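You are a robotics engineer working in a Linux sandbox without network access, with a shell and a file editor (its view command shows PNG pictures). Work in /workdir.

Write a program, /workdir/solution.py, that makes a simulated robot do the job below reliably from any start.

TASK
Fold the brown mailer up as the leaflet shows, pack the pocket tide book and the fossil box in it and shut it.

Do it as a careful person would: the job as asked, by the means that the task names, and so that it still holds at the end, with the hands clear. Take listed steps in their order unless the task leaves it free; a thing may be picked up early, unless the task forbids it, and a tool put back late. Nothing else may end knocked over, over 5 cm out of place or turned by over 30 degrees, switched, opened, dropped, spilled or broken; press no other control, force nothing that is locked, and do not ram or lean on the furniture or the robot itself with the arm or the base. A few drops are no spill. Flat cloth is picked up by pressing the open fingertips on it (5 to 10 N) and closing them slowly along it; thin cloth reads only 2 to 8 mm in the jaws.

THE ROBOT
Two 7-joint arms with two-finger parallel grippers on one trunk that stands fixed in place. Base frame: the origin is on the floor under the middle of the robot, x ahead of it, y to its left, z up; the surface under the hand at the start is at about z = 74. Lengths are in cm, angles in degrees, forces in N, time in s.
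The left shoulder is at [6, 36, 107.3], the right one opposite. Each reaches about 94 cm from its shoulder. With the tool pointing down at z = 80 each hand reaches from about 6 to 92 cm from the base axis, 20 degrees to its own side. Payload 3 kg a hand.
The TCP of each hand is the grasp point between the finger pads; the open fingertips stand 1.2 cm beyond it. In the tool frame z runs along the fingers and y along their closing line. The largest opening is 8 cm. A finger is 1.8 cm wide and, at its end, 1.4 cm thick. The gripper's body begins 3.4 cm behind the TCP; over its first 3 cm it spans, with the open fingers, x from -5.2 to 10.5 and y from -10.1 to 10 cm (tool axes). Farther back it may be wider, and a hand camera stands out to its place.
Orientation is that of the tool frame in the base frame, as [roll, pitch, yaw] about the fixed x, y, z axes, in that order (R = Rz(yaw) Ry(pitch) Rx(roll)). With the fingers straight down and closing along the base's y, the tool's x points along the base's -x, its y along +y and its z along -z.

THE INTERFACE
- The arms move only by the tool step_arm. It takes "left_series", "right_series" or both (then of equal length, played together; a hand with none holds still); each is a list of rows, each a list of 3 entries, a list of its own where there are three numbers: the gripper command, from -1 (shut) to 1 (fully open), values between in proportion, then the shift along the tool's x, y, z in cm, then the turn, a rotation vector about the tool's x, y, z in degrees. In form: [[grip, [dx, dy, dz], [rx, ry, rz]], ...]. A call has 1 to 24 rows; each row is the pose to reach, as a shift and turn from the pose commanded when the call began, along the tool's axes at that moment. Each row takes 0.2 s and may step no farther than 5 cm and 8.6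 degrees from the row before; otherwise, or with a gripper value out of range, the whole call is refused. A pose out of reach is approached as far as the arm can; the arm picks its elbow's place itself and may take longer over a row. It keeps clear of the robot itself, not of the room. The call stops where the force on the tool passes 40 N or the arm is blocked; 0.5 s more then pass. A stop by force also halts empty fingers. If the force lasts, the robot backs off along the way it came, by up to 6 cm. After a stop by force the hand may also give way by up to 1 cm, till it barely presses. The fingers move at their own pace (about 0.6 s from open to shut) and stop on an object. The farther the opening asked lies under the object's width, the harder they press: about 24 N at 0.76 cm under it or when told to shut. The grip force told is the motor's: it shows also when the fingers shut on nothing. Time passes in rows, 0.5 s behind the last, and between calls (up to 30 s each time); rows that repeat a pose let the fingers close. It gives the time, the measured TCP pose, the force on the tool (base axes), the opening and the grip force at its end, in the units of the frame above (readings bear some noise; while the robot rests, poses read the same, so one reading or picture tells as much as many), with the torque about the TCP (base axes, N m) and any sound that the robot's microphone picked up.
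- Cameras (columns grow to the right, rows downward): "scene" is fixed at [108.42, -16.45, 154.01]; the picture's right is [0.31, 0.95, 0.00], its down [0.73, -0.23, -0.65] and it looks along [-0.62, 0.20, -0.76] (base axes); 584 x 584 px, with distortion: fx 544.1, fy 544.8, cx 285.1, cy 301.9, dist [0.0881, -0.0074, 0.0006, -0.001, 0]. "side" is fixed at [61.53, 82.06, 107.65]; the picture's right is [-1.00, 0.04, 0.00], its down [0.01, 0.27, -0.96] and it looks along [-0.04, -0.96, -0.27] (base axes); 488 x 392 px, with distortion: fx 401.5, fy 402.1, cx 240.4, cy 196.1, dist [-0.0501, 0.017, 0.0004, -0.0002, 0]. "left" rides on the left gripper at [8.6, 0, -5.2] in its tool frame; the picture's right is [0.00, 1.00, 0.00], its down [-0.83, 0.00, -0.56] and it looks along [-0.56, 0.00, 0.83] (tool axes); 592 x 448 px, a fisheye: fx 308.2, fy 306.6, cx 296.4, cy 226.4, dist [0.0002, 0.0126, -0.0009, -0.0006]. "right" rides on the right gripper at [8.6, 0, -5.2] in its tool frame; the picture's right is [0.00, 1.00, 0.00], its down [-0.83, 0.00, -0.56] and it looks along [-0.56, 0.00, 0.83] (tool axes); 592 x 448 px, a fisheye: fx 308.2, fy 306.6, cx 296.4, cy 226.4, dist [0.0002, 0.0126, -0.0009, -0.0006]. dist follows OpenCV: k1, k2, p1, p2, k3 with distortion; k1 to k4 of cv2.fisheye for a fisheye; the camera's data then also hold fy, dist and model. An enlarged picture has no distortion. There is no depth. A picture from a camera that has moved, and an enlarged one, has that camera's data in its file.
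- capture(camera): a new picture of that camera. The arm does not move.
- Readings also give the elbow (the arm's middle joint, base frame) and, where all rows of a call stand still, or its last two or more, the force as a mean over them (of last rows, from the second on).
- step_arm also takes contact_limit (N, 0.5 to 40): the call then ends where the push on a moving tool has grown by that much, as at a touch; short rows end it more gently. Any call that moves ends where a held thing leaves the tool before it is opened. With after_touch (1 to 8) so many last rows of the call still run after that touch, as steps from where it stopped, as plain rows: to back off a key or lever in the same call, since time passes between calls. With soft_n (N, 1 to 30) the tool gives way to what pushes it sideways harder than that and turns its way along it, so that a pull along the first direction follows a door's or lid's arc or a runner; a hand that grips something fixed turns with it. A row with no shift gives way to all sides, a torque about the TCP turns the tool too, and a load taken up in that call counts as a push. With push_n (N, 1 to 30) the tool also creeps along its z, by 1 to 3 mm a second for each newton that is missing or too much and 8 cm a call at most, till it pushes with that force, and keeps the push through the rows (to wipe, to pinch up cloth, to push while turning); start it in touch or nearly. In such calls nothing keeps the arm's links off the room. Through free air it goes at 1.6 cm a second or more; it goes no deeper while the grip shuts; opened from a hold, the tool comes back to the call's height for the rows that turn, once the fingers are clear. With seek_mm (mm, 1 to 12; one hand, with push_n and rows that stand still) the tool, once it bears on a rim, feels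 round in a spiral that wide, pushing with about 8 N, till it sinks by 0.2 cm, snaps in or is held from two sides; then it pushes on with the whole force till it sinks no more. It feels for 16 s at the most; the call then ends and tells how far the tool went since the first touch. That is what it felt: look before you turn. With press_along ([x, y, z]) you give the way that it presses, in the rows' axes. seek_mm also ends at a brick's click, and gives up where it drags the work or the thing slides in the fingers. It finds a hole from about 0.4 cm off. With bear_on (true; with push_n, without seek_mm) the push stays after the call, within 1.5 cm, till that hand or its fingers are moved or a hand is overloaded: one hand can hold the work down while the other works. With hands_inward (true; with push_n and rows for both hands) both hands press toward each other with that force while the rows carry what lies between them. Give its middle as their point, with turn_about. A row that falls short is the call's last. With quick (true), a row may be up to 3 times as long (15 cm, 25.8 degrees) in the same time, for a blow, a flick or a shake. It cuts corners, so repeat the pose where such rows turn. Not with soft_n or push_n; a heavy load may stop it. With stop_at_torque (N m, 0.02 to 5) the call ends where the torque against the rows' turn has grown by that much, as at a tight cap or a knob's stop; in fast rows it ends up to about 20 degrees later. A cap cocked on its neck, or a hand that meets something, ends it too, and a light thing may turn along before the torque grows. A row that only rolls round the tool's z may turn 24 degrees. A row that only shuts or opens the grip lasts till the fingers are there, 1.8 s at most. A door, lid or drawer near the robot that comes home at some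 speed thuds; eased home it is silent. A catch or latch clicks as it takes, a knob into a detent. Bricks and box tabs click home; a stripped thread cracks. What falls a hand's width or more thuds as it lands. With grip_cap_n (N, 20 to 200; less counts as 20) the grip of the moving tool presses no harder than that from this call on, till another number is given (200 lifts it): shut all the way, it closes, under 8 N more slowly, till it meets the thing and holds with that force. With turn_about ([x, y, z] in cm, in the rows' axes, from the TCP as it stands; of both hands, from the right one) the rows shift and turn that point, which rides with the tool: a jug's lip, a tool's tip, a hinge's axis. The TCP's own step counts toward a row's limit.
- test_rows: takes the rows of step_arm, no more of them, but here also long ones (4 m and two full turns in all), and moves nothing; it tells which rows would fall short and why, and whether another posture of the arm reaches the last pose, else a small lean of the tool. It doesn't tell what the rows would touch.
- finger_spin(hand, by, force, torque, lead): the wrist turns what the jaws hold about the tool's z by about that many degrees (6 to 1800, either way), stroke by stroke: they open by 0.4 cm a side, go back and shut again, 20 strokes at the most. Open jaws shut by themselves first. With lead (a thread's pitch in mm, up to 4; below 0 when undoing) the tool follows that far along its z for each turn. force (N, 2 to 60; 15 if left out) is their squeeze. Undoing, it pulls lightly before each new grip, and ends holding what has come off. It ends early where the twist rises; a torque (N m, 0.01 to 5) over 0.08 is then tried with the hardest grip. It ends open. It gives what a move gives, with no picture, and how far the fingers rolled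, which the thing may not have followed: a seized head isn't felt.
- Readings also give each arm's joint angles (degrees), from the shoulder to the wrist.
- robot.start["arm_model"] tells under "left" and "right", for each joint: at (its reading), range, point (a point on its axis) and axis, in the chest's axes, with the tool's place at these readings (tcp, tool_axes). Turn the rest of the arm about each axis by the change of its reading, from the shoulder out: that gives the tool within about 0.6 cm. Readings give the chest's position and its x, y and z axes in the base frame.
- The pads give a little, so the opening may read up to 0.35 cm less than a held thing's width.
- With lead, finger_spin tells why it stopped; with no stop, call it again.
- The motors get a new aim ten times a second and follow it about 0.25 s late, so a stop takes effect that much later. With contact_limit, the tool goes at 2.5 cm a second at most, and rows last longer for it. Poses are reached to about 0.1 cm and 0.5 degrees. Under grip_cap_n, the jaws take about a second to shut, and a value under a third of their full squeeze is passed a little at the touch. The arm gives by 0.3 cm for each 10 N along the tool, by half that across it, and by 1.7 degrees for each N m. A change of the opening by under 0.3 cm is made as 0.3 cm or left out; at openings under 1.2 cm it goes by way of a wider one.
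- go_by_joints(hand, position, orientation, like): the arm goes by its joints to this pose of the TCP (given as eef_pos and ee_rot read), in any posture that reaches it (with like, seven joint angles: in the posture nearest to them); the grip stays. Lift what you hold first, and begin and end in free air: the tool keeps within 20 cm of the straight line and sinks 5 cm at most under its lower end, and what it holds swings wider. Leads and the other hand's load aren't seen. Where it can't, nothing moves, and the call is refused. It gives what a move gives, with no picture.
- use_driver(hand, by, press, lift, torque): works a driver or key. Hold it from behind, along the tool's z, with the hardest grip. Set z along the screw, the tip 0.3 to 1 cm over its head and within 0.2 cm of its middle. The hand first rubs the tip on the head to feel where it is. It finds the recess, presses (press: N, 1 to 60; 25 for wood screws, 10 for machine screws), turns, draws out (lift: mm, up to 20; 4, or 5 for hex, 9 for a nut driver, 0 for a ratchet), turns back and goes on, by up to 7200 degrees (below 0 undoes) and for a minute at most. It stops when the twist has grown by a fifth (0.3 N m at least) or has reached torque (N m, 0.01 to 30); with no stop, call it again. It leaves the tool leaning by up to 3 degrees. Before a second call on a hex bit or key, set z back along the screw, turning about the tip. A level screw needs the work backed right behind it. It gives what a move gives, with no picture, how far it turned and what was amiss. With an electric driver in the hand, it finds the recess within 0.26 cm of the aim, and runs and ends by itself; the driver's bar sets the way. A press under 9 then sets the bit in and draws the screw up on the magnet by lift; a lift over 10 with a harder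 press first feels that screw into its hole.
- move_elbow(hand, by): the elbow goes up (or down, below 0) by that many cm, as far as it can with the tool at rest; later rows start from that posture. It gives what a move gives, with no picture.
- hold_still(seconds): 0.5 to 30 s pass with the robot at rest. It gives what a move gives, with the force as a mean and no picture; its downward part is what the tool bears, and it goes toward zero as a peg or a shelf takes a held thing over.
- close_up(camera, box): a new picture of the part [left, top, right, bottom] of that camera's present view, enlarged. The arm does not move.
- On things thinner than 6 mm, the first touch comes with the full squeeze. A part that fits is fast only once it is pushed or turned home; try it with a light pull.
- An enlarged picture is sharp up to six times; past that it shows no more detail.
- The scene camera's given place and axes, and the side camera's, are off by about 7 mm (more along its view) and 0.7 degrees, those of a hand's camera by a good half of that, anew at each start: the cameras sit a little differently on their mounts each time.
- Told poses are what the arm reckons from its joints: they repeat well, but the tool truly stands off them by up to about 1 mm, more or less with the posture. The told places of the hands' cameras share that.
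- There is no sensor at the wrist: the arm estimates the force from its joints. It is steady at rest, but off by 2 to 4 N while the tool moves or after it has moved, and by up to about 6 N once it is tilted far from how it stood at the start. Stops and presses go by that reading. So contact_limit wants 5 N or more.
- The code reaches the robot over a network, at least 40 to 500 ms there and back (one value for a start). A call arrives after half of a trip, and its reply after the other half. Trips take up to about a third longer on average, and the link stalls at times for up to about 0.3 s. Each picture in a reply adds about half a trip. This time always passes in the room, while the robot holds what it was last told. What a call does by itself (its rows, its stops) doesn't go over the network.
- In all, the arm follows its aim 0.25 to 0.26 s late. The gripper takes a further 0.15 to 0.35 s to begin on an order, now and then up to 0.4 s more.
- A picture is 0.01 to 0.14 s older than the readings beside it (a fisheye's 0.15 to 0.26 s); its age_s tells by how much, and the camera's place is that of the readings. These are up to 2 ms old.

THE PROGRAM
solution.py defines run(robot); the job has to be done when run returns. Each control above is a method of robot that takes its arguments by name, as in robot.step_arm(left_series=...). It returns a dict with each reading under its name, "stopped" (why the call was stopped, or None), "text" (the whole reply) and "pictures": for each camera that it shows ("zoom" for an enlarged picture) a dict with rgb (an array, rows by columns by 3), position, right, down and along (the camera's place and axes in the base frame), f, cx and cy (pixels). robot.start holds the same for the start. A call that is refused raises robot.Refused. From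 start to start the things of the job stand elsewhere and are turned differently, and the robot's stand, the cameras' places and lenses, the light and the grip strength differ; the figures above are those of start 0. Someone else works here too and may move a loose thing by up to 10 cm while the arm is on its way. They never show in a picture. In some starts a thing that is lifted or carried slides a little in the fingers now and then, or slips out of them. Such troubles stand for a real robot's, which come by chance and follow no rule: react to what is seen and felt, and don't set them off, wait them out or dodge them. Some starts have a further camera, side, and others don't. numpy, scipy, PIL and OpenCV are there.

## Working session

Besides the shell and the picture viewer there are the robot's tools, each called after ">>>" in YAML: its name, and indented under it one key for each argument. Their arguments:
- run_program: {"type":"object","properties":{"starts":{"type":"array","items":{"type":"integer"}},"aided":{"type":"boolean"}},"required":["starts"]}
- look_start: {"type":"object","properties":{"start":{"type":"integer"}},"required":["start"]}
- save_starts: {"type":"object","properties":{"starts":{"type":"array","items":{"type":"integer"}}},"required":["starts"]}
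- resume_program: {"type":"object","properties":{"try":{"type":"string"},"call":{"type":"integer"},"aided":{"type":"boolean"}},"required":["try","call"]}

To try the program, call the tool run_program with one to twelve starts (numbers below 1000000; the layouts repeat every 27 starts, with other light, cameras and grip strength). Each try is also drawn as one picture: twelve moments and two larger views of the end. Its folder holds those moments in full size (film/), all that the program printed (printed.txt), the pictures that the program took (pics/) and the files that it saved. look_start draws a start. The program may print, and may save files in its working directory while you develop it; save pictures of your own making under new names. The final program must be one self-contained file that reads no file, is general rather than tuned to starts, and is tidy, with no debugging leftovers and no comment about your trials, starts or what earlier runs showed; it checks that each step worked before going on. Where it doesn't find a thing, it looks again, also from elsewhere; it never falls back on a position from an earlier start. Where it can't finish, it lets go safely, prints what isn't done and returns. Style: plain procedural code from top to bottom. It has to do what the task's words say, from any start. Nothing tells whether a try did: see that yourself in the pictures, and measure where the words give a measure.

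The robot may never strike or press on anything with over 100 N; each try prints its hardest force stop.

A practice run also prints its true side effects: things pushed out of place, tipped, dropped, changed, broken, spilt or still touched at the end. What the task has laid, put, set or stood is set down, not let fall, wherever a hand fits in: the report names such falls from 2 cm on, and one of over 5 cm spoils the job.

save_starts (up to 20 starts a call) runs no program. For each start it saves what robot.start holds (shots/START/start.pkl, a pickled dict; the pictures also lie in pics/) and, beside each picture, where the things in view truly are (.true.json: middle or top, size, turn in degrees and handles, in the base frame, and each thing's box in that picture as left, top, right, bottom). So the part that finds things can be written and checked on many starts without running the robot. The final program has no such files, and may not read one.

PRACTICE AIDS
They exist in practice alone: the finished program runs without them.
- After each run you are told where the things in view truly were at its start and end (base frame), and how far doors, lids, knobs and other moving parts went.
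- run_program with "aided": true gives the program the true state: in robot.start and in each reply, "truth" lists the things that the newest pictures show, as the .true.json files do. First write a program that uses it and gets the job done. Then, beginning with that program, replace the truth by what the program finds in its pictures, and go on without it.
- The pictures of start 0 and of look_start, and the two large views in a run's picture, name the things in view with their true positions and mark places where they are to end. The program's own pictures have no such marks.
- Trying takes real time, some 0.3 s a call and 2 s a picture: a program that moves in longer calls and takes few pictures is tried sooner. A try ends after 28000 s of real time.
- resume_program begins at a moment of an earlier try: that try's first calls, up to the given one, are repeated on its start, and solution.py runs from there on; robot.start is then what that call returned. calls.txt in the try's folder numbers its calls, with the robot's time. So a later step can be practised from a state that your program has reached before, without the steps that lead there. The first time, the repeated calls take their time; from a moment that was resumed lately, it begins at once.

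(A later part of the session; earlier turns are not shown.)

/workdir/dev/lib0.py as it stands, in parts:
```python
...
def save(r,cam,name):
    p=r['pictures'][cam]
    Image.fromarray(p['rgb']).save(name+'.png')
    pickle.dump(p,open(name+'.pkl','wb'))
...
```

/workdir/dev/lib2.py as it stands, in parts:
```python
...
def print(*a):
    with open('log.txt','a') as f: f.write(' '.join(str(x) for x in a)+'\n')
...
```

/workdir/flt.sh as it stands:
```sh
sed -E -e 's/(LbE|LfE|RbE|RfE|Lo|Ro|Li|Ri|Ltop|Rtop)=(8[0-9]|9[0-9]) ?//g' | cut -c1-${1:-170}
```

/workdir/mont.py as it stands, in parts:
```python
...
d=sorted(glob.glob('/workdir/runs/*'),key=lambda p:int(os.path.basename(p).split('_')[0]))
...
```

```bash
cd /workdir; wc -l rep/*.py; cat rep/go.py; cat rep/sim.py
```

```text
   43 rep/arms.py
   21 rep/go.py
  192 rep/sim.py
    5 rep/t0.py
  261 total
"""python3 rep/go.py [key=value ...] : runs solution.py on the stand-in; pictures go to runs-like dir tmp/rep"""
import sys,os,glob,time,importlib.util,traceback; sys.path.insert(0,'/workdir/rep')
from sim import *
from PIL import ImageDraw
kw={k:eval(v) for k,v in (a.split('=',1) for a in sys.argv[1:])}
formed=kw.pop('formed',0); view=kw.pop('view',{}); pre=kw.pop('pre',{}); fn=kw.pop('fn','run'); draw=kw.pop('draw',1); sel=kw.pop('sel',None); sz=kw.pop('sz',320)
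os.makedirs('/workdir/tmp/rep',exist_ok=True); os.chdir('/workdir/tmp/rep')
for f in glob.glob('*'): os.remove(f)
r=Robot(**kw); r.view=dict(size=sz,**view); r.draw=draw; formed and r.formed(); r.preset(**pre); r.start['truth']=r.truth()
sp=importlib.util.spec_from_file_location('sol','/workdir/solution.py'); m=importlib.util.module_from_spec(sp); sp.loader.exec_module(m)
t=time.time()
try: getattr(m,fn)(r)
except Exception: traceback.print_exc()
print(open('log.txt').read()); print(f'sim {r.d.time:.0f}s real {time.time()-t:.0f}s peak {r.peak:.0f}N')
fs=sorted(glob.glob('p[0-9]*.png'))
if sel: fs=[fs[i] for i in sel if i<len(fs)]
if fs and draw:
    c=min(len(fs),1600//sz); W=Image.new('RGB',(c*sz,-(-len(fs)//c)*sz))
    for i,f in enumerate(fs):
        im=Image.open(f); ImageDraw.Draw(im).text((3,3),f[:-4],fill=(255,255,0)); W.paste(im,(i%c*sz,i//c*sz))
    W.save('/workdir/tmp/m.png')
"""Rough local stand-in: floating hands + hinged blank, same call interface."""
import numpy as np, mujoco, copy
from scipy.spatial.transform import Rotation as Rot, Slerp
from PIL import Image
import arms
T=0.13
def mesh(name,pts): return f'<mesh name="{name}" vertex="{" ".join(f"{x/100:.5f}" for p in pts for x in p)}"/>'
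def slab(poly): return [(x,y,z) for x,y in poly for z in (-T,T)]
def rect(a,b,c,d): return [(a,c),(b,c),(b,d),(a,d)]
PAN={} # name: parent, hinge point, axis, polys
PAN['floor']=(None,(0,0),None,[rect(-7.75,7.75,-5.55,5.55)]+[rect(s*7.75,s*8.67,a,b) for s in(-1,1) for a,b in((-5.55,-4.05),(-1.75,1.75),(4.05,5.55))]+[rect(s*8.35,s*8.67,-5.55,5.55) for s in (-1,1)])
PAN['front wall']=('floor',(0,-5.65),(-1,0,0),[rect(-8.4,-1.05,-11.35,-5.65),rect(1.05,8.4,-11.35,-5.65),rect(-1.05,1.05,-10.3,-5.65)])
PAN['back wall']=('floor',(0,5.65),(1,0,0),[rect(-8.4,8.4,5.65,11.5)])
PAN['lid']=('back wall',(0,11.5),(1,0,0),[rect(-7.6,7.6,11.5,22.35)])
PAN['tuck flap']=('lid',(0,22.35),(1,0,0),[[(s*x,y) for s in(-1,1) for x,y in((7.1,22.35),(7.1,25.35),(6.82,26.4),(6.05,27.17),(5,27.45))]])
for n,s in(('left',-1),('right',1)):
    ax=(0,-s,0)
    PAN[n+' outer wall']=('floor',(s*8.8,0),ax,[rect(s*8.8,s*14.65,-5.72,5.72)])
    PAN[n+' wall top']=(n+' outer wall',(s*14.65,0),ax,[rect(s*14.65,s*15.35,-5.3,5.3)])
    PAN[n+' inner wall']=(n+' wall top',(s*15.35,0),ax,[[(s*15.35,-5.3),(s*21,-5),(s*21,5),(s*15.35,5.3)]]+[rect(s*20,s*21.22,t*2.1,t*3.7) for t in(-1,1)])
    for m,t in(('front',-1),('back',1)):
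        PAN[f'{n} {m} ear']=(m+' wall',(s*8.4,0),ax,[[(s*x,t*y) for x,y in((8.4,5.85),(13.5,5.85),(13.5,9.6),(11.1,11),(8.4,11))]])
    PAN[n+' lid wing']=('lid',(s*7.55,0),ax,[[(s*x,y) for x,y in[(7.55,11.7),(8.3,11.75),(9.2,12.2),(10.1,12.9),(10.9,13.7),(11.7,14.8),(12.58,16.2),(12.58,19.8),(7.6,21.55)]]])
LEN={'front wall':16.8,'back wall':16.8,'lid':15.2,'tuck flap':14.2,'outer wall':11.3,'wall top':10.6,'inner wall':10.6,'ear':5.15,'wing':9.85}
def length(n): return [v for k,v in LEN.items() if n.endswith(k)][0]
def build(x,y,yaw,mu_card=0.45,mu_side=0.6,lo=-5,items=()):
    A=[];  k=[0]
    def body(n):
        par,c,ax,polys=PAN[n]; pc=PAN[par][1] if par else None
        if par: s=f'<body name="{n}" pos="{(c[0]-pc[0])/100} {(c[1]-pc[1])/100} 0"><joint name="{n}" axis="{ax[0]} {ax[1]} {ax[2]}" range="{lo} {130 if n.endswith(("top","inner wall")) else 180}" damping="0.002" armature="2e-5" stiffness="1" frictionloss="{length(n)*0.002}" solreffriction="0.002 1" solimpfriction="0.9999 0.9999 0.001"/>'
        else: s=f'<body name="floor" pos="{x/100} {y/100} {(74+T)/100}" euler="0 0 {yaw}"><freejoint name="floor"/>'
        for p in polys:
            k[0]+=1; A.append(mesh(f'm{k[0]}',slab([(a-c[0],b-c[1]) for a,b in p])))
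            sh=0.85+0.15*((len(n)*7)%5)/4
            s+=f'<geom type="mesh" mesh="m{k[0]}" density="180" friction="{mu_card}" rgba="{.75*sh} {.55*sh} {.3*sh} 1"/>'
        return s+''.join(body(m) for m in PAN if PAN[m][0]==n)+'</body>'
    W=body('floor'); ACT=''; EQ=''
    for s,nm in((1,'p'),(-1,'n')):
        A.append(mesh('f'+nm,[(a*0.9,s*b,1.2) for a in(-1,1) for b in(0.02,1.4)]+[(a*1.05,s*b,z) for a in(-1,1) for b in(0.02,2.6) for z in(-2.1,-3.4)]))
    A.append(mesh('body',[(a*1.5,b*10.1,-3.4) for a in(-1,1) for b in(-1,1)]+[(a*3.1,b*10.2,z) for a in(-1,1) for b in(-1,1) for z in(-6,-10.3)]))
    for h in('left','right'):
        C='contype="2" conaffinity="1"' if h=='left' else 'contype="4" conaffinity="3"'
        W+=f'<body name="t_{h}" mocap="true"><site name="t_{h}"/></body><body name="{h}" gravcomp="1"><joint name="{h}" type="free"/><site name="{h}"/><inertial pos="0 0 0" mass="1.5" diaginertia=".01 .01 .01"/>'
        col='.85 .85 .9 1' if h=='left' else '.9 .85 .85 1'
        W+=f'<geom name="{h}_body" type="mesh" mesh="body" {C} rgba="{col}" friction="0.4"/><geom name="{h}_block" type="box" pos="-.041 0 -.0655" size=".011 .018 .0195" {C} rgba="{col}" friction="0.4"/><geom name="{h}_cam" type="box" pos=".087 0 -.054" euler="0 -34 0" size=".0135 .0135 .0135" {C} rgba=".2 .2 .25 1" friction="0.4"/><geom name="{h}_arm_cam" type="box" pos=".058 0 -.075" euler="0 -35 0" size=".035 .008 .005" {C} rgba=".2 .2 .25 1" friction="0.4"/>'
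        W+=f'<geom name="{h}_wrist" type="cylinder" pos="0 0 -.18" size=".05 .078" {C} rgba="{col}" friction="0.4"/>'
        for s,nm in((1,'p'),(-1,'n')):
            W+=f'<body name="{h}{nm}" gravcomp="1"><joint name="{h}{nm}" type="slide" axis="0 {s} 0" range="0 .04" armature="0.3" damping="60"/><inertial pos="0 0 0" mass=".05" diaginertia="1e-5 1e-5 1e-5"/><geom name="{h}_f{nm}" type="mesh" mesh="f{nm}" {C} friction="{mu_side}" rgba=".5 .6 .7 1"/><geom name="{h}_pad{nm}" type="box" pos="0 {s*.001} .003" size=".0088 .001 .009" {C} friction="1.0" rgba=".1 .1 .1 1"/><geom name="{h}_tip{nm}" type="box" pos="0 {s*.007} .0111" size=".008 .006 .001" {C} friction="0.7" rgba=".1 .1 .1 1"/></body>'
            ACT+=f'<position name="{h}{nm}" joint="{h}{nm}" kp="6300" forcerange="-24 24"/>'
        W+='</body>'
        EQ+=f'<joint joint1="{h}p" joint2="{h}n" solref="0.003 1" solimp=".99 .999 .001"/>'
        for i in range(6):
            g=[0]*6; g[i]=1
            ACT+=f'<position site="{h}" refsite="t_{h}" gear="{" ".join(map(str,g))}" kp="{2800 if i<3 else 34}" kv="{120 if i<3 else 1.0}"/>'
    for nm,p,sz,yw in items:
        W+=f'<body name="{nm}" pos="{p[0]/100} {p[1]/100} {p[2]/100}" euler="0 0 {yw}"><freejoint/><geom type="box" size="{sz[0]/200} {sz[1]/200} {sz[2]/200}" mass="0.05" friction="0.5" rgba=".1 .5 .5 1"/></body>'
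    return f'''<mujoco><option timestep="0.001" integrator="implicitfast" cone="elliptic" impratio="10"/>
    <default><geom solref="0.003 1" solimp="0.99 0.999 0.001"/><joint solreflimit="0.003 1"/></default><asset>{"".join(A)}</asset>
    <worldbody><geom name="desk" type="plane" pos="0 0 0.74" size="2 2 .1" friction="0.45" contype="1" conaffinity="7" rgba=".2 .4 .3 1"/>{W}</worldbody><equality>{EQ}</equality><actuator>{ACT}</actuator></mujoco>'''
DOWN=np.diag([-1.,1,-1])
class Refused(Exception): pass
class Robot:
    Refused=Refused
    def __init__(s,x=49.6,y=3.9,yaw=-98,ratio=0.52,My=1.2,**kw):
        s.m=mujoco.MjModel.from_xml_string(build(x,y,yaw,**kw)); s.d=mujoco.MjData(s.m); m,d=s.m,s.d
        s.names=[n for n in PAN if n!='floor']; s.j=np.array([m.joint(n).id for n in s.names]); s.q=m.jnt_qposadr[s.j]
        s.My=np.array([length(n) for n in s.names])*My/100; s.ratio=ratio
        s.rest=np.zeros(len(s.j)); s.width=np.full(len(s.j),14.); s.latched=set()
        s.cmd={'left':(np.array([56.57,20.75,98.88]),DOWN),'right':(np.array([57.79,-16.18,103.24]),DOWN)}; s.g={'left':1.,'right':1.}; s.gap={'left':8.,'right':8.}
        for h in s.cmd: s.place(h,*s.cmd[h])
        s.arm={h:arms.Arm(h) for h in s.cmd}; s.bad={}; s.peak=0; s.crease(); mujoco.mj_forward(m,d); s.start=s.reply(None); s.start['truth']=s.truth(); s.frames=[]; s.film=0; s.tf=0
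    def place(s,h,p,R):
        m,d=s.m,s.d; a=m.joint(h).qposadr[0]; d.qpos[a:a+3]=p/100; d.qpos[a+3:a+7]=np.roll(Rot.from_matrix(R).as_quat(),1); s.cmd[h]=(p,R); s.aim(h,p,Rot.from_matrix(R).as_quat())
        for n in'pn': d.qpos[m.joint(h+n).qposadr[0]]=s.gap[h]/200; d.ctrl[m.actuator(h+n).id]=s.gap[h]/200
    def aim(s,h,p,q):
        i=s.m.body('t_'+h).mocapid[0]; s.d.mocap_pos[i]=p/100; s.d.mocap_quat[i]=(q[3],q[0],q[1],q[2])
    def crease(s):
        th=np.degrees(s.d.qpos[s.q]); e=th-s.rest; over=np.abs(e)-s.width; k=over>0
        s.rest[k]+=(np.sign(e)*over*s.ratio)[k]; s.width[k]+=(over*(1-s.ratio))[k]
        s.m.qpos_spring[s.q]=np.radians(s.rest); s.m.jnt_stiffness[s.j]=s.My*np.interp(s.width,[14,16,30],[1.1,1.15,0.9])/np.radians(s.width)
        for n in('left','right'):
            i=[s.names.index(n+x) for x in(' outer wall',' wall top',' inner wall')]
            A=np.radians(np.cumsum(th[i])); tab=(8.8+np.cos(A)@[5.85,.7,5.9],.13+np.sin(A)@[5.85,.7,5.9])
            if n not in s.latched and abs(tab[0]-8.05)<0.25 and tab[1]<0.25 and A[2]>4: s.latched.add(n); s.sound=n+' click'
            if n in s.latched: s.m.qpos_spring[s.q[i]]=np.pi/2; s.m.jnt_stiffness[s.j[i]]=5
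    def preset(s,**a):
        for n,v in a.items():
            i=s.names.index(n.replace('_',' ')); s.d.qpos[s.q[i]]=np.radians(v); P=(v+6)/0.6-14; s.rest[i]=s.ratio*P; s.width[i]=14+P*(1-s.ratio)
        s.crease(); mujoco.mj_forward(s.m,s.d)
    def formed(s):
        s.preset(front_wall=89.5,back_wall=89.5,left_front_ear=90,left_back_ear=90,right_front_ear=90,right_back_ear=90,left_outer_wall=90,right_outer_wall=90,left_wall_top=90,right_wall_top=90,left_inner_wall=90,right_inner_wall=90)
        s.latched={'left','right'}; s.crease()
    def pose(s,h):
        b=s.d.body(h); return b.xpos*100,b.xmat.reshape(3,3).copy()
    def force(s,h): return 28*(s.pose(h)[0]-s.d.body('t_'+h).xpos*100)
    def tick(s,n=10):
        for h in s.cmd:
            want=(s.g[h]+1)*4 if s.g[h]>-0.999 else -0.8
            s.gap[h]+=np.clip(want-s.gap[h],-0.013*n,0.013*n)
            for k in'pn': s.d.ctrl[s.m.actuator(h+k).id]=s.gap[h]/200
        mujoco.mj_step(s.m,s.d,n); s.crease()
        if s.film and s.d.time>=s.tf: s.tf=s.d.time+s.film; s.frames.append(s.d.qpos.copy())
    def watch(s):
        f=np.zeros(6)
        for i in range(s.d.ncon):
            c=s.d.contact[i]; a,b=[s.m.geom(g).name or s.m.body(s.m.geom_bodyid[g]).name for g in c.geom]
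            if any(x.endswith(('_body','_block','_cam','_wrist')) for x in(a,b)) or (a.startswith('left_') and b.startswith('right_')):
                mujoco.mj_contactForce(s.m,s.d,i,f); s.bad[a+'~'+b]=max(s.bad.get(a+'~'+b,0),f[0])
    def near(s):
        m,d=s.m,s.d; nm=lambda g: m.geom(g).name or m.body(m.geom_bodyid[g]).name
        if not hasattr(s,'pairs'):
            H=[g for g in range(m.ngeom) if nm(g).endswith(('_body','_block','_cam','_wrist'))]; C=[g for g in range(m.ngeom) if m.geom_contype[g]==1]
            s.pairs=np.array([(a,b) for a in H for b in C]+[(a,b) for a in H for b in H if nm(a)[0]=='l' and nm(b)[0]=='r'])
        P=s.pairs; k=(np.linalg.norm(d.geom_xpos[P[:,0]]-d.geom_xpos[P[:,1]],axis=1)<m.geom_rbound[P].sum(1)+0.01)|(P[:,1]==0)
        for a,b in P[k]:
            x=mujoco.mj_geomDistance(m,d,a,b,0.02,None)*100; key='near '+nm(a)+'~'+nm(b)
            if 0<x<0.6: s.bad[key]=min(s.bad.get(key,9),x)
    def step_arm(s,left_series=None,right_series=None,contact_limit=None,**kw):
        ser={h:v for h,v in(('left',left_series),('right',right_series)) if v}; n=len(next(iter(ser.values()))); assert n<=24
        tr={}; s.sound=None
        for h,v in ser.items():
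            p,R=s.cmd[h]; P=np.array([p]+[p+R@np.array(r[1]) for r in v]); Q=Rot.from_matrix([R]+[R@Rot.from_rotvec(r[2],degrees=True).as_matrix() for r in v])
            if np.linalg.norm(np.diff(P,axis=0),axis=1).max()>5.001 or np.degrees((Q[:-1].inv()*Q[1:]).magnitude()).max()>8.61: raise Refused('row too long')
            t=np.clip(np.arange(1,n*20+51)/20,0,n); ts=np.convolve(np.r_[np.zeros(24),t],np.ones(25)/25,'valid').clip(0,n)
            tr[h]=(np.stack([np.interp(ts,np.arange(n+1),P[:,k]) for k in range(3)],1),Slerp(np.arange(n+1),Q)(ts).as_quat(),[r[0] for r in v])
        clear=99; err={}
        for i in range(n):
            for h,(P,Q,g) in tr.items():
                k=i*20+31 if i<n-1 else -1; e=s.arm[h].ik(P[k],Rot.from_quat(Q[k]).as_matrix(),pull=0.03)
                if e[0]>0.2 or e[1]>1: s.bad['reach '+h]=max(e[0],e[1])
            clear=min(clear,arms.gapbetween(s.arm['left'],s.arm['right']))
        if clear<2: s.bad['arms']=clear
        stop=None; f0={h:s.force(h) for h in ser}
        for i in range(n*20+50):
            if not stop:
                for h,(P,Q,g) in tr.items():
                    s.aim(h,P[i],Q[i]); last=i
                    if i>=25: s.g[h]=g[min(n-1,(i-25)//20)]
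            s.tick()
            if i%15==0: s.near()
            if i%5==0:
                s.watch(); F=max(np.linalg.norm(s.force(h)) for h in s.cmd); s.peak=max(s.peak,F)
                if F>60: stop='force'
                if contact_limit and max(np.linalg.norm(s.force(h)-f0[h]) for h in ser)>contact_limit+4: stop='contact'
                if stop and i>last+40: break
        for h,(P,Q,g) in tr.items(): s.cmd[h]=(P[last],Rot.from_quat(Q[last]).as_matrix())
        return s.reply(stop)
    def hold_still(s,seconds):
        for i in range(int(min(seconds,1)*100)): s.tick()
        return s.reply(None)
    def reply(s,stop):
        r={'stopped':stop,'clock':round(s.d.time,2),'pictures':{}}; t=[stop] if stop else []
        if s.bad: t.append('HIT '+', '.join(f'{k} {v:.1f}' for k,v in s.bad.items())); s.bad={}
        if getattr(s,'sound',None): t.append(s.sound)
        r['text']='\n'.join(t) or 'clock'
        for h in s.cmd:
            p,R=s.pose(h); r[h+'_eef_pos']=p.round(2).tolist(); r[h+'_ee_rot']=Rot.from_matrix(R).as_euler('xyz',degrees=True).tolist(); r[h+'_wrist_force']=s.force(h).tolist()
            r[h+'_finger_gap']=round(sum(s.d.joint(h+k).qpos[0] for k in'pn')*100,2)
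        return r
    def truth(s):
        b=s.d.body('floor'); R=b.xmat.reshape(3,3)
        return [dict(name='brown mailer',centre=(b.xpos*100).round(2).tolist(),yaw=round(np.degrees(np.arctan2(R[1,0],R[0,0])),1),tilt=round(np.degrees(np.arccos(min(1,R[2,2])))))]+[dict(name='brown mailer '+n,now=round(np.degrees(s.d.qpos[q]),1)) for n,q in zip(s.names,s.q)]
    def render(s,az=215,el=30,size=400,half=22,centre=(0,2,6),dist=90):
        m,d=s.m,s.d; b=d.body('floor'); R=b.xmat.reshape(3,3); M=Rot.from_euler('z',np.arctan2(R[1,0],R[0,0])).as_matrix(); c=b.xpos+M@np.array(centre)/100
        e=M@np.array([np.cos(np.radians(az))*np.cos(np.radians(el)),np.sin(np.radians(az))*np.cos(np.radians(el)),np.sin(np.radians(el))])
        o=c+e*dist/100; rt=np.cross(-e,[0,0,1]); rt/=np.linalg.norm(rt); dn=np.cross(-e,rt); a=np.linspace(-1,1,size)*half/dist
        from scipy.spatial import ConvexHull
        if not hasattr(s,'hulls'):
            s.hulls={}
            for g in range(1,m.ngeom):
                z=m.geom_size[g]
                if m.geom_type[g]==7: k=m.geom_dataid[g]; v=m.mesh_vert[m.mesh_vertadr[k]:][:m.mesh_vertnum[k]].astype(float)
                elif m.geom_type[g]==6: v=np.array([[i,j,k] for i in(-1,1) for j in(-1,1) for k in(-1,1)])*z
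                else: v=np.array([[z[0]*np.cos(t),z[0]*np.sin(t),k*z[1]] for t in np.arange(12)*np.pi/6 for k in(-1,1)])
                H=ConvexHull(v); s.hulls[g]=(v,H.simplices,H.equations[:,:3])
        f=dist/half*size/2; L=M@np.array([.35,-.5,.79]); Z=np.zeros((size,size)); im=np.zeros((size,size,3))+[.2,.36,.28]; bid=np.zeros((size,size),int)
        for g,(v,tri,N) in s.hulls.items():
            Rg=d.geom_xmat[g].reshape(3,3); P=v@Rg.T+d.geom_xpos[g]-o; w=1/(P@-e); X=P@rt*w*f+size/2; Y=P@dn*w*f+size/2; N=N@Rg.T
            if w.min()<0: continue
            for t,n in zip(tri,N):
                if n@P[t[0]]>=0: continue
                x,y=X[t],Y[t]; x0,x1,y0,y1=max(0,int(x.min())),min(size,int(x.max())+2),max(0,int(y.min())),min(size,int(y.max())+2)
                det=(y[1]-y[2])*(x[0]-x[2])+(x[2]-x[1])*(y[0]-y[2])
                if x0>=x1 or y0>=y1 or abs(det)<1e-6: continue
                xx=np.arange(x0,x1)[None]-x[2]; yy=np.arange(y0,y1)[:,None]-y[2]
                l0=((y[1]-y[2])*xx+(x[2]-x[1])*yy)/det; l1=((y[2]-y[0])*xx+(x[0]-x[2])*yy)/det; l2=1-l0-l1
                zz=l0*w[t[0]]+l1*w[t[1]]+l2*w[t[2]]; k=(l0>=0)&(l1>=0)&(l2>=0)&(zz>Z[y0:y1,x0:x1])
                Z[y0:y1,x0:x1][k]=zz[k]; im[y0:y1,x0:x1][k]=m.geom_rgba[g,:3]*np.clip(.62+.38*n@L,.25,1); bid[y0:y1,x0:x1][k]=m.geom_bodyid[g]
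        im[(bid!=np.roll(bid,1,0))|(bid!=np.roll(bid,1,1))]*=0.4
        return (im*255).astype(np.uint8)
    def capture(s,camera): 
        r=s.reply(None); r['truth']=s.truth(); r['pictures']={camera:{'rgb':s.render(**getattr(s,'view',{})) if getattr(s,'draw',1) else np.zeros((8,8,3),np.uint8)}}; return r
```

```bash
cd /workdir; cat rep/arms.py; cat mont.py; ls runs | tail -12; ls runs/057_start0 runs/057_start0/* | head -80; cat shots/0/pics/000_scene.true.json | python3 -c "import json,sys; d=json.load(sys.stdin); [print(t) for t in d['things']]" | cut -c1-420
```

```text
import numpy as np, pickle
from scipy.spatial.transform import Rotation as Rot
ST=pickle.load(open('/workdir/shots/0/start.pkl','rb')); AM=ST['arm_model']; CP=np.array(ST['chest position'])
def rv(a,t):
    K=np.array([[0,-a[2],a[1]],[a[2],0,-a[0]],[-a[1],a[0],0]]); return np.eye(3)+np.sin(t)*K+(1-np.cos(t))*K@K
class Arm:
    def __init__(s,h):
        m=AM[h]; s.q0=np.radians(m['at']); s.P=np.array(m['point'])+CP; s.A=np.array(m['axis']); s.A/=np.linalg.norm(s.A,axis=1)[:,None]
        s.tcp=np.array(m['tcp'])+CP; s.R=Rot.from_matrix(np.array(m['tool_axes']).T).as_matrix(); s.lim=np.radians(m['range']); s.q=s.q0.copy()
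    def fk(s,q):
        R=np.eye(3); t=np.zeros(3); F=[]
        for i in range(7):
            Q=rv(s.A[i],q[i]-s.q0[i]); t=t+R@(s.P[i]-Q@s.P[i]); R=R@Q; F.append((R,t))
        return F
    def ik(s,p,Rt,n=12,pull=0.0):
        q=s.q.copy()
        for k in range(n):
            F=s.fk(q); R,t=F[-1]; x=R@s.tcp+t; e=np.r_[(p-x)/100,0.3*Rot.from_matrix(Rt@(R@s.R).T).as_rotvec()]
            if k and np.abs(e).max()<2e-4: break
            J=np.array([np.r_[np.cross(R@s.A[i],x-R@s.P[i]-t)/100,0.3*R@s.A[i]] for i,(R,t) in enumerate(F)]).T
            Ji=J.T@np.linalg.inv(J@J.T+1e-4*np.eye(6)); d=Ji@e+(pull*(np.eye(7)-Ji@J)@(s.q0-q) if k==0 else 0)
            q=np.clip(q+d*min(1,0.3/np.abs(d).max().clip(1e-9)),s.lim[:,0],s.lim[:,1])
        s.q=q; return np.linalg.norm(e[:3])*100,np.degrees(np.linalg.norm(e[3:])/0.3)
    def balls(s,q=None):
        F=s.fk(s.q if q is None else q); W=s.P[4]; a5,a6=s.A[4],s.A[5]; T=lambda *p: s.tcp+s.R@np.array(p,float)
        C=[('l4',3,s.P[3]-5*s.A[3],s.P[3]+5*s.A[3],6),('l5',4,W-21*a5,W-33*a5,5.5),('plate',4,W-5*a6-20*a5,W-9*a6,4),('l6',5,W-4*a6,W+1*a6,4.5),('l67',5,T(0,0,-15),T(0,0,-25),4.5),
           ('l7',6,T(0,0,-13),T(0,0,-14),4.4),('hand',6,T(0,-7.5,-7),T(0,7.5,-7),3.2),('block',6,T(-3,0,-8.5),T(-3,0,-11),2.4),('cam',6,T(4,0,-5.5),T(8.6,0,-5.5),2)]
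        B=[];N=[]
        for n,i,a,b,r in C:
            for u in np.linspace(0,1,int(np.linalg.norm(b-a)/2)+2): B.append(np.r_[F[i][0]@(a+(b-a)*u)+F[i][1],r]); N.append(n)
        return np.array(B),np.array(N)
def clearance(L,R,skip=('hand','block','cam')):
    (A,a),(B,b)=L.balls(),R.balls(); D=np.linalg.norm(A[:,None,:3]-B[None,:,:3],axis=2)-A[:,None,3]-B[None,:,3]
    D[np.isin(a,skip)[:,None]&np.isin(b,skip)[None]]=99
    i,j=np.unravel_index(D.argmin(),D.shape); return D[i,j],a[i],b[j]

U=np.linspace(0,1,12)[:,None]
def blobs(a):
    F=a.fk(a.q); W=F[4][0]@a.P[4]+F[4][1]; a5=F[4][0]@a.A[4]; a6=F[4][0]@a.A[5]; J=F[6][0]@(a.tcp-20.5*a.R[:,2])+F[6][1]; Fl=F[6][0]@(a.tcp-9.7*a.R[:,2])+F[6][1]
    C=[(W-33*a5,W-0.5*a5+7.8*a6,3.9),(W-7*a6,J,3.85),(J,J,6.7),(Fl,Fl,3.5)]
    return np.concatenate([p*(1-U)+q*U for p,q,r in C]),np.repeat([c[2] for c in C],12)
def gapbetween(L,R):
    (A,r),(B,_)=blobs(L),blobs(R); return (np.linalg.norm(A[:,None]-B[None],axis=2)-r[:,None]-r[None]).min()
import sys,glob,os
from PIL import Image, ImageDraw
d=sorted(glob.glob('/workdir/runs/*'),key=lambda p:int(os.path.basename(p).split('_')[0]))
a=sys.argv[1:]
run=d[-1]
if a and a[0].startswith('r='):
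    k=a.pop(0)[2:]; run=[p for p in d if os.path.basename(p).startswith(k)][-1]
sz=400
if a and a[0].startswith('s='): sz=int(a.pop(0)[2:])
fs=sorted(glob.glob(run+'/p[0-9]*.png'))
if a: fs=[f for f in fs if int(os.path.basename(f)[1:].split('_')[0]) in [int(x) for x in a]]
n=len(fs); c=min(n,max(1,1600//sz)); 
if n==4 and c==3: c=2
r=(n+c-1)//c
W=Image.new('RGB',(c*sz,r*sz))
for i,f in enumerate(fs):
    im=Image.open(f); k=sz/max(im.size); im=im.resize((int(im.width*k),int(im.height*k)),Image.LANCZOS)
    ImageDraw.Draw(im).text((3,3),os.path.basename(f)[:-4],fill=(255,255,0)); W.paste(im,((i%c)*sz,(i//c)*sz))
W.save('/workdir/tmp/m.png')
046_start0
047_start0
048_start0
049_start0
050_start0
051_start0
052_start0
053_start0
054_start0
055_start0
056_start0
057_start0
runs/057_start0/calls.txt
runs/057_start0/film.png
runs/057_start0/log.txt
runs/057_start0/p00_r.png
runs/057_start0/p01_low.png
runs/057_start0/p02_packed.png
runs/057_start0/p03_p.png
runs/057_start0/p04_low.png
runs/057_start0/p05_packed.png
runs/057_start0/p06_p.png
runs/057_start0/p07_h.png
runs/057_start0/p08_a166.png
runs/057_start0/p09_a85.png
runs/057_start0/p10_wing.png
runs/057_start0/p11_x.png
runs/057_start0/p12_h.png
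runs/057_start0/p13_a166.png
runs/057_start0/p14_a85.png
runs/057_start0/p15_wing.png
runs/057_start0/p16_pinch.png
runs/057_start0/p17_creased.png
runs/057_start0/p18_free.png
runs/057_start0/p19_y.png
runs/057_start0/p20_chord.png
runs/057_start0/p21_V.png
runs/057_start0/p22_V40.png
runs/057_start0/p23_V62.png
runs/057_start0/p24_V69.png
runs/057_start0/p25_open.png
runs/057_start0/p26_down.png
runs/057_start0/p27_pressed.png
runs/057_start0/p28_shut.png
runs/057_start0/p29_end.png
runs/057_start0/p30_end.png
runs/057_start0/p31_end.png
runs/057_start0/printed.txt
runs/057_start0/solution.py
runs/057_start0/state.pkl

runs/057_start0:
calls.txt
film
film.png
log.txt
p00_r.png
p01_low.png
p02_packed.png
p03_p.png
p04_low.png
p05_packed.png
p06_p.png
p07_h.png
p08_a166.png
p09_a85.png
p10_wing.png
p11_x.png
p12_h.png
p13_a166.png
p14_a85.png
p15_wing.png
p16_pinch.png
p17_creased.png
p18_free.png
p19_y.png
p20_chord.png
p21_V.png
p22_V40.png
p23_V62.png
p24_V69.png
p25_open.png
p26_down.png
p27_pressed.png
p28_shut.png
p29_end.png
p30_end.png
p31_end.png
pics
printed.txt
solution.py
state.pkl
{'name': 'brown mailer', 'centre': [49.6, 3.9, 74.1], 'size': [17.6, 11.3, 0.3], 'yaw': -98.0, 'tilt': 0, 'foot_top_z': [74.0, 74.3], 'box': [242, 298, 345, 357]}
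{'name': 'pocket tide book', 'centre': [64.6, 28.4, 75.6], 'size': [7.6, 5.2, 1.7], 'yaw': 113.0, 'tilt': 0, 'foot_top_z': [74.8, 76.5], 'box': [425, 330, 477, 376]}
{'name': 'brown mailer inside', 'top': [50.0, 3.8, 74.3], 'size': [13.2, 8.6], 'yaw': -98.0}
{'name': 'fossil box', 'centre': [55.1, -28.9, 75.6], 'size': [6.6, 4.8, 1.7], 'yaw': -147.0, 'tilt': 0, 'foot_top_z': [74.8, 76.5], 'box': [89, 371, 139, 417]}
{'name': 'brown mailer left inner wall', 'centre': [52.2, 22.0, 74.1], 'handles': [[52.5, 24.1, 74.1]], 'moves': 'turns', 'axis': [0.99, -0.14, 0.0], 'pivot': [51.8, 19.1, 74.1], 'now': 0.0, 'shut_open': [90.0, 0.0], 'box': [365, 292, 409, 339]}
{'name': 'brown mailer left wall top', 'centre': [51.7, 18.8, 74.1], 'moves': 'turns', 'axis': [0.99, -0.14, 0.0], 'pivot': [51.7, 18.4, 74.1], 'now': 0.0, 'shut_open': [90.0, 0.0], 'box': [361, 295, 379, 339]}
{'name': 'brown mailer left outer wall', 'centre': [51.3, 15.5, 74.1], 'moves': 'turns', 'axis': [0.99, -0.14, 0.0], 'pivot': [50.8, 12.6, 74.1], 'now': -0.0, 'shut_open': [90.0, 0.0], 'box': [331, 294, 377, 345]}
{'name': 'brown mailer left back ear', 'centre': [59.5, 13.5, 74.1], 'handles': [[59.4, 15.5, 74.1]], 'moves': 'turns', 'axis': [0.99, -0.14, 0.0], 'pivot': [59.4, 11.0, 74.1], 'now': 0.0, 'shut_open': [90.0, 0.0], 'box': [344, 343, 377, 371]}
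{'name': 'loan board', 'centre': [64.6, 28.4, 74.4], 'size': [11.0, 12.0, 0.8], 'yaw': 29.0, 'tilt': 0, 'foot_top_z': [74.0, 74.8], 'box': [404, 320, 495, 398]}
{'name': 'brown mailer left front ear', 'centre': [42.8, 15.9, 74.1], 'handles': [[43.4, 17.8, 74.1]], 'moves': 'turns', 'axis': [0.99, -0.14, 0.0], 'pivot': [42.2, 13.5, 74.1], 'now': -0.0, 'shut_open': [90.0, 0.0], 'box': [324, 276, 355, 297]}
{'name': 'brown mailer left lid wing', 'centre': [67.9, 11.1, 74.1], 'handles': [[69.4, 13.0, 74.1]], 'moves': 'turns', 'axis': [0.99, -0.14, 0.0], 'pivot': [67.4, 9.0, 74.1], 'now': 0.0, 'shut_open': [90.0, 0.0], 'box': [347, 373, 388, 426]}
{'name': 'brown mailer right back ear', 'centre': [56.4, -8.2, 74.1], 'handles': [[55.7, -10.1, 74.1]], 'moves': 'turns', 'axis': [-0.99, 0.14, 0.0], 'pivot': [56.9, -5.8, 74.1], 'now': 0.0, 'shut_open': [90.0, 0.0], 'box': [222, 358, 255, 386]}
{'name': 'brown mailer back wall', 'centre': [58.1, 2.6, 74.1], 'moves': 'turns', 'axis': [-0.14, -0.99, 0.0], 'pivot': [55.2, 3.0, 74.1], 'now': -0.0, 'shut_open': [90.0, 0.0], 'box': [250, 344, 352, 386]}
{'name': 'brown mailer right lid wing', 'centre': [65.1, -8.4, 74.1], 'handles': [[65.9, -10.6, 74.1]], 'moves': 'turns', 'axis': [-0.99, 0.14, 0.0], 'pivot': [65.2, -6.2, 74.1], 'now': 0.0, 'shut_open': [90.0, 0.0], 'box': [234, 386, 268, 439]}
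{'name': 'brown mailer right inner wall', 'centre': [46.9, -14.3, 74.1], 'handles': [[46.6, -16.4, 74.1]], 'moves': 'turns', 'axis': [-0.99, 0.14, 0.0], 'pivot': [47.3, -11.4, 74.1], 'now': 0.0, 'shut_open': [90.0, 0.0], 'box': [176, 314, 212, 364]}
{'name': 'brown mailer right wall top', 'centre': [47.4, -11.1, 74.1], 'moves': 'turns', 'axis': [-0.99, 0.14, 0.0], 'pivot': [47.4, -10.7, 74.1], 'now': 0.0, 'shut_open': [90.0, 0.0], 'box': [208, 314, 216, 361]}
```

View /workdir/runs/057_start0/film.png

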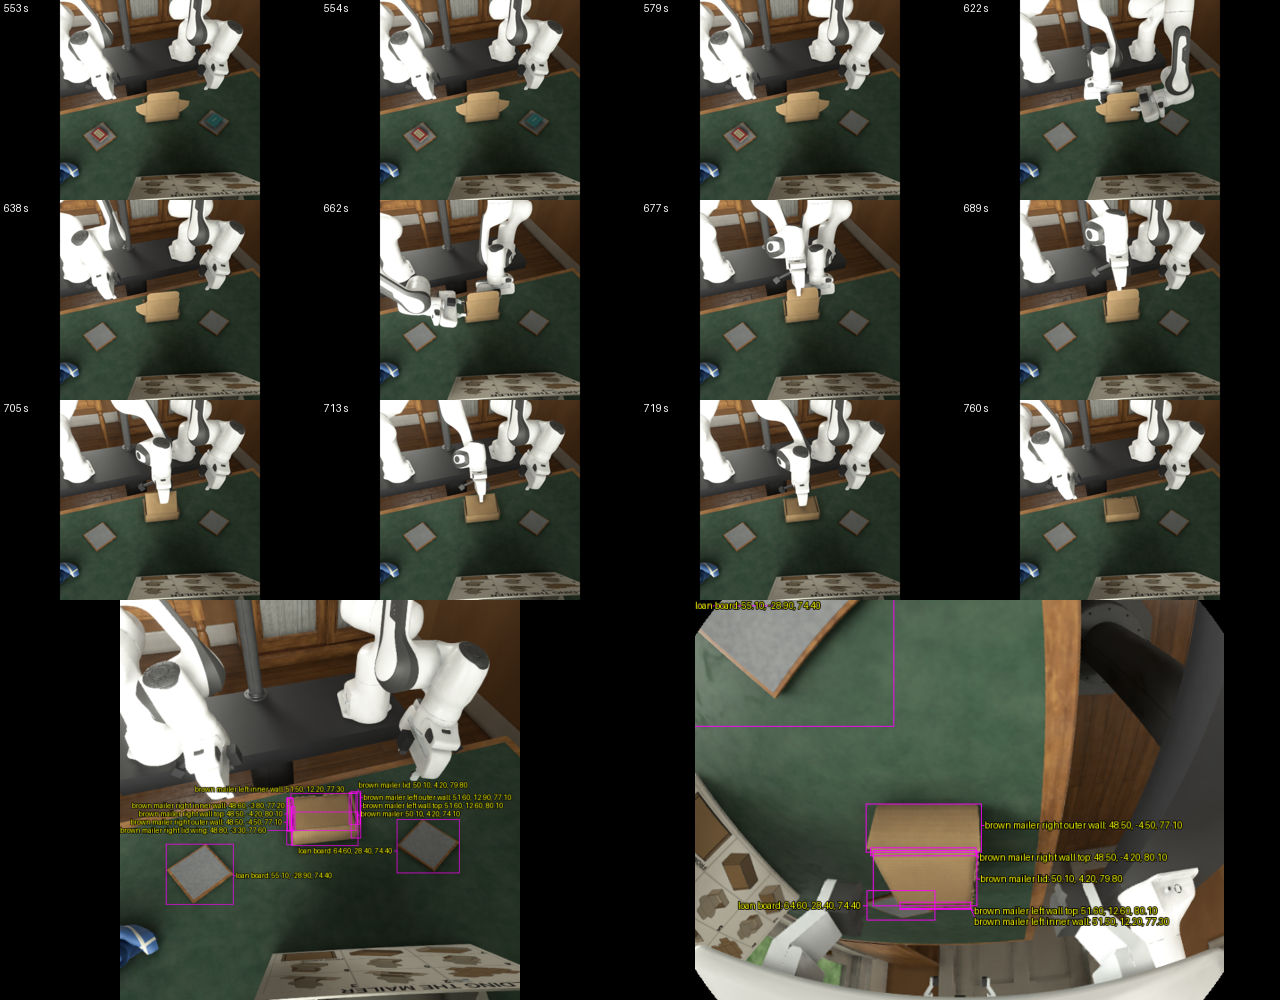

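```bash
cd /workdir; python3 - <<'E'
from PIL import Image
W=Image.new('RGB',(592*3,448*2))
for i,(n,c) in enumerate([(0,'left'),(3,'left'),(5,'right'),(7,'left'),(9,'right'),(12,'left')]):
    W.paste(Image.open(f'shots/{n}/pics/000_{c}.png'),(i%3*592,i//3*448))
W.save('tmp/m.png')
E
ls runs/057_start0/pics | head -5; cat runs/057_start0/pics/*left.json | head -c 900; cat runs/057_start0/log.txt | cut -c1-200 | ./flt.sh | tail -42
```

```text
375_scene.json
375_scene.png
376_scene.json
376_scene.png
377_scene.json
{"position": [38.97, 8.77, 89.45], "right": [0.1789, 0.9839, 0.0015], "down": [0.8132, -0.1487, 0.5627], "along": [0.5538, -0.0994, -0.8267], "f": 308.2, "cx": 296.4, "cy": 226.4, "fy": 306.6, "dist": [0.0002, 0.0126, -0.0009, -0.0006], "model": "fisheye", "age_s": 0.232}{"position": [37.98, 14.82, 81.38], "right": [0.1734, 0.9848, 0.0005], "down": [0.6027, -0.1065, 0.7908], "along": [0.7788, -0.1369, -0.6121], "f": 308.2, "cx": 296.4, "cy": 226.4, "fy": 306.6, "dist": [0.0002, 0.0126, -0.0009, -0.0006], "model": "fisheye", "age_s": 0.215}{"position": [51.82, 36.34, 93.97], "right": [0.985, -0.1729, -0.0035], "down": [-0.1104, -0.6446, 0.7565], "along": [-0.1331, -0.7447, -0.654], "f": 308.2, "cx": 296.4, "cy": 226.4, "fy": 306.6, "dist": [0.0002, 0.0126, -0.0009, -0.0006], "model": "fisheye", "age_s": 0.212}  [5 packed] M[0.  0.  0.1] y-100.0 t0 b=89 f=90 
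[2.63 0.06 1.1 ] 170.0 0
  [6 p] M[0.  0.  0.1] y-100.0 t0 ?
held t=609 | r lag[-0.02 -0.06  0.25] F[ 3. -1.  4.] g0.94
  [7 h] M[-0.12  0.08  0.1 ] y-100.0 t0 b=89 f=90 ?
a166 t=622 | l lag[-0.01 -0.04 -0.  ] F[-1.  2. -0.] g1.33 | r lag[-0.01 -0.06  0.23] F[ 3. -2.  4.] g0.94
  [8 a166] M[0.1  0.02 0.1 ] y-100.0 t0 b=90 f=90 LW=166 lid=-2 
a85 t=626 | l lag[-0.02 -0.02 -0.03] F[ 0.  3. -1.] g5.18 | r lag[-0.02 -0.05  0.23] F[ 3. -1.  4.] g0.94
  [9 a85] M[0.1  0.02 0.1 ] y-100.0 t0 f=90 LW=91 
  [10 wing] M[0.  0.  0.2] y-100.0 t0 b=90 f=90 LW=91 ?
  [11 x] M[0.  0.  0.1] y-100.0 t0 LW=91 ?
held t=644 | l lag[ 0.02 -0.02  0.24] F[-0. -1.  4.] g0.94
  [12 h] M[0.1  0.02 0.1 ] y-100.0 t0 b=90 f=90 LW=91 ?
a166 t=657 | l lag[-0.05 -0.01  0.19] F[-1. -0.  3.] g0.94 | r lag[-0.04 -0.03  0.01] F[ 7. -1.  2.] g1.26
  [13 a166] M[-0.12  0.08  0.2 ] y-99.0 t0 b=90 f=90 LW=91 RW=167 
a85 t=661 | l lag[-0.02  0.01  0.18] F[-1. -1.  4.] g0.94 | r lag[-0.06 -0.05  0.01] F[ 2. -1.  2.] g5.25
  [14 a85] M[-0.02  0.1   0.2 ] y-100.0 t0 f=90 LW=91 RW=92 
  [15 wing] M[-0.02  0.1   0.2 ] y-100.0 t0 b=90 f=90 LW=91 RW=92 ?
pinch t=672 | l lag[-0.04  0.02  0.17] F[-1. -1.  4.] g0.94 | r lag[-0.11 -0.04 -0.02] F[1. 0. 0.] g0.28
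  [16 pinch] M[-0.1  -0.02  0.2 ] y-100.0 t0 b=90 f=90 LW=91 RW=92 
creased t=677 | l lag[-0.01  0.06  0.17] F[-1.  0.  4.] g0.94 | r lag[-0.1  -0.16  0.09] F[ 5. -2.  3.] g0.28
  [17 creased] M[0.  0.  0.1] y-100.0 t0 b=89 f=90 LW=91 lid=2 RW=92 tuck=36
  [18 free] M[-0.1  -0.02  0.1 ] y-100.0 t0 b=90 f=90 LW=91 RW=92 tuck=16 ?
  [19 y] M[0.  0.  0.1] y-100.0 t0 b=90 LW=91 RW=92 tuck=16 ?
chord t=696 | r lag[-0.19 -0.02  0.1 ] F[ 2. -0.  2.] g7.0
  [20 chord] M[-0.02  0.1   0.1 ] y-100.0 t0 b=90 f=90 LW=91 lid=6 RW=92 tuck=89
V t=701 | r lag[-0.14  0.04  0.05] F[2. 1. 3.] g4.58
  [21 V] M[0.  0.  0.1] y-100.0 t0 b=91 f=90 LW=91 lid=9 RW=92 tuck=115
V40 t=704 | r lag[-0.12  0.03  0.06] F[3. 1. 4.] g4.62
  [22 V40] M[ 0.03 -0.2   0.1 ] y-100.0 t0 b=91 f=90 LW=91 lid=36 RW=92 
V62 t=707 | r lag[-0.16  0.03  0.03] F[ 1. -0.  1.] g4.58
  [23 V62] M[0.1  0.02 0.1 ] y-100.0 t0 b=91 f=90 LW=91 lid=60 RW=92 
V69 t=710 | r lag[-0.1   0.07  0.24] F[3. 1. 8.] g4.55
  [24 V69] M[-0.05  0.3   0.1 ] y-100.0 t0 b=91 f=90 LW=91 lid=67 RW=92 
open t=712 | r lag[-0.11  0.06  0.01] F[1. 2. 2.] g6.58
  [25 open] M[-0.13  0.18  0.1 ] y-100.0 t0 b=91 f=89 LW=91 lid=71 RW=92 
down t=716 | r lag[-0.17  0.12 -0.03] F[2. 1. 0.] g7.91
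  [26 down] M[-0.08 -0.12  0.1 ] y-100.0 t0 b=91 f=89 LW=91 lid=90 RW=92 
pressed t=719 | r lag[-0.19  0.1   0.48] F[ 4.  0. 12.] g7.91
  [27 pressed] M[-0.08 -0.12  0.1 ] y-100.0 t0 b=91 f=89 LW=91 lid=91 RW=92 
  [28 shut] M[-0.08 -0.12  0.1 ] y-100.0 t0 LW=91 RW=92 ?lid
  [31 end] M[0.  0.  0.1] y-100.0 t0 LW=91 lid=91 RW=92 
```

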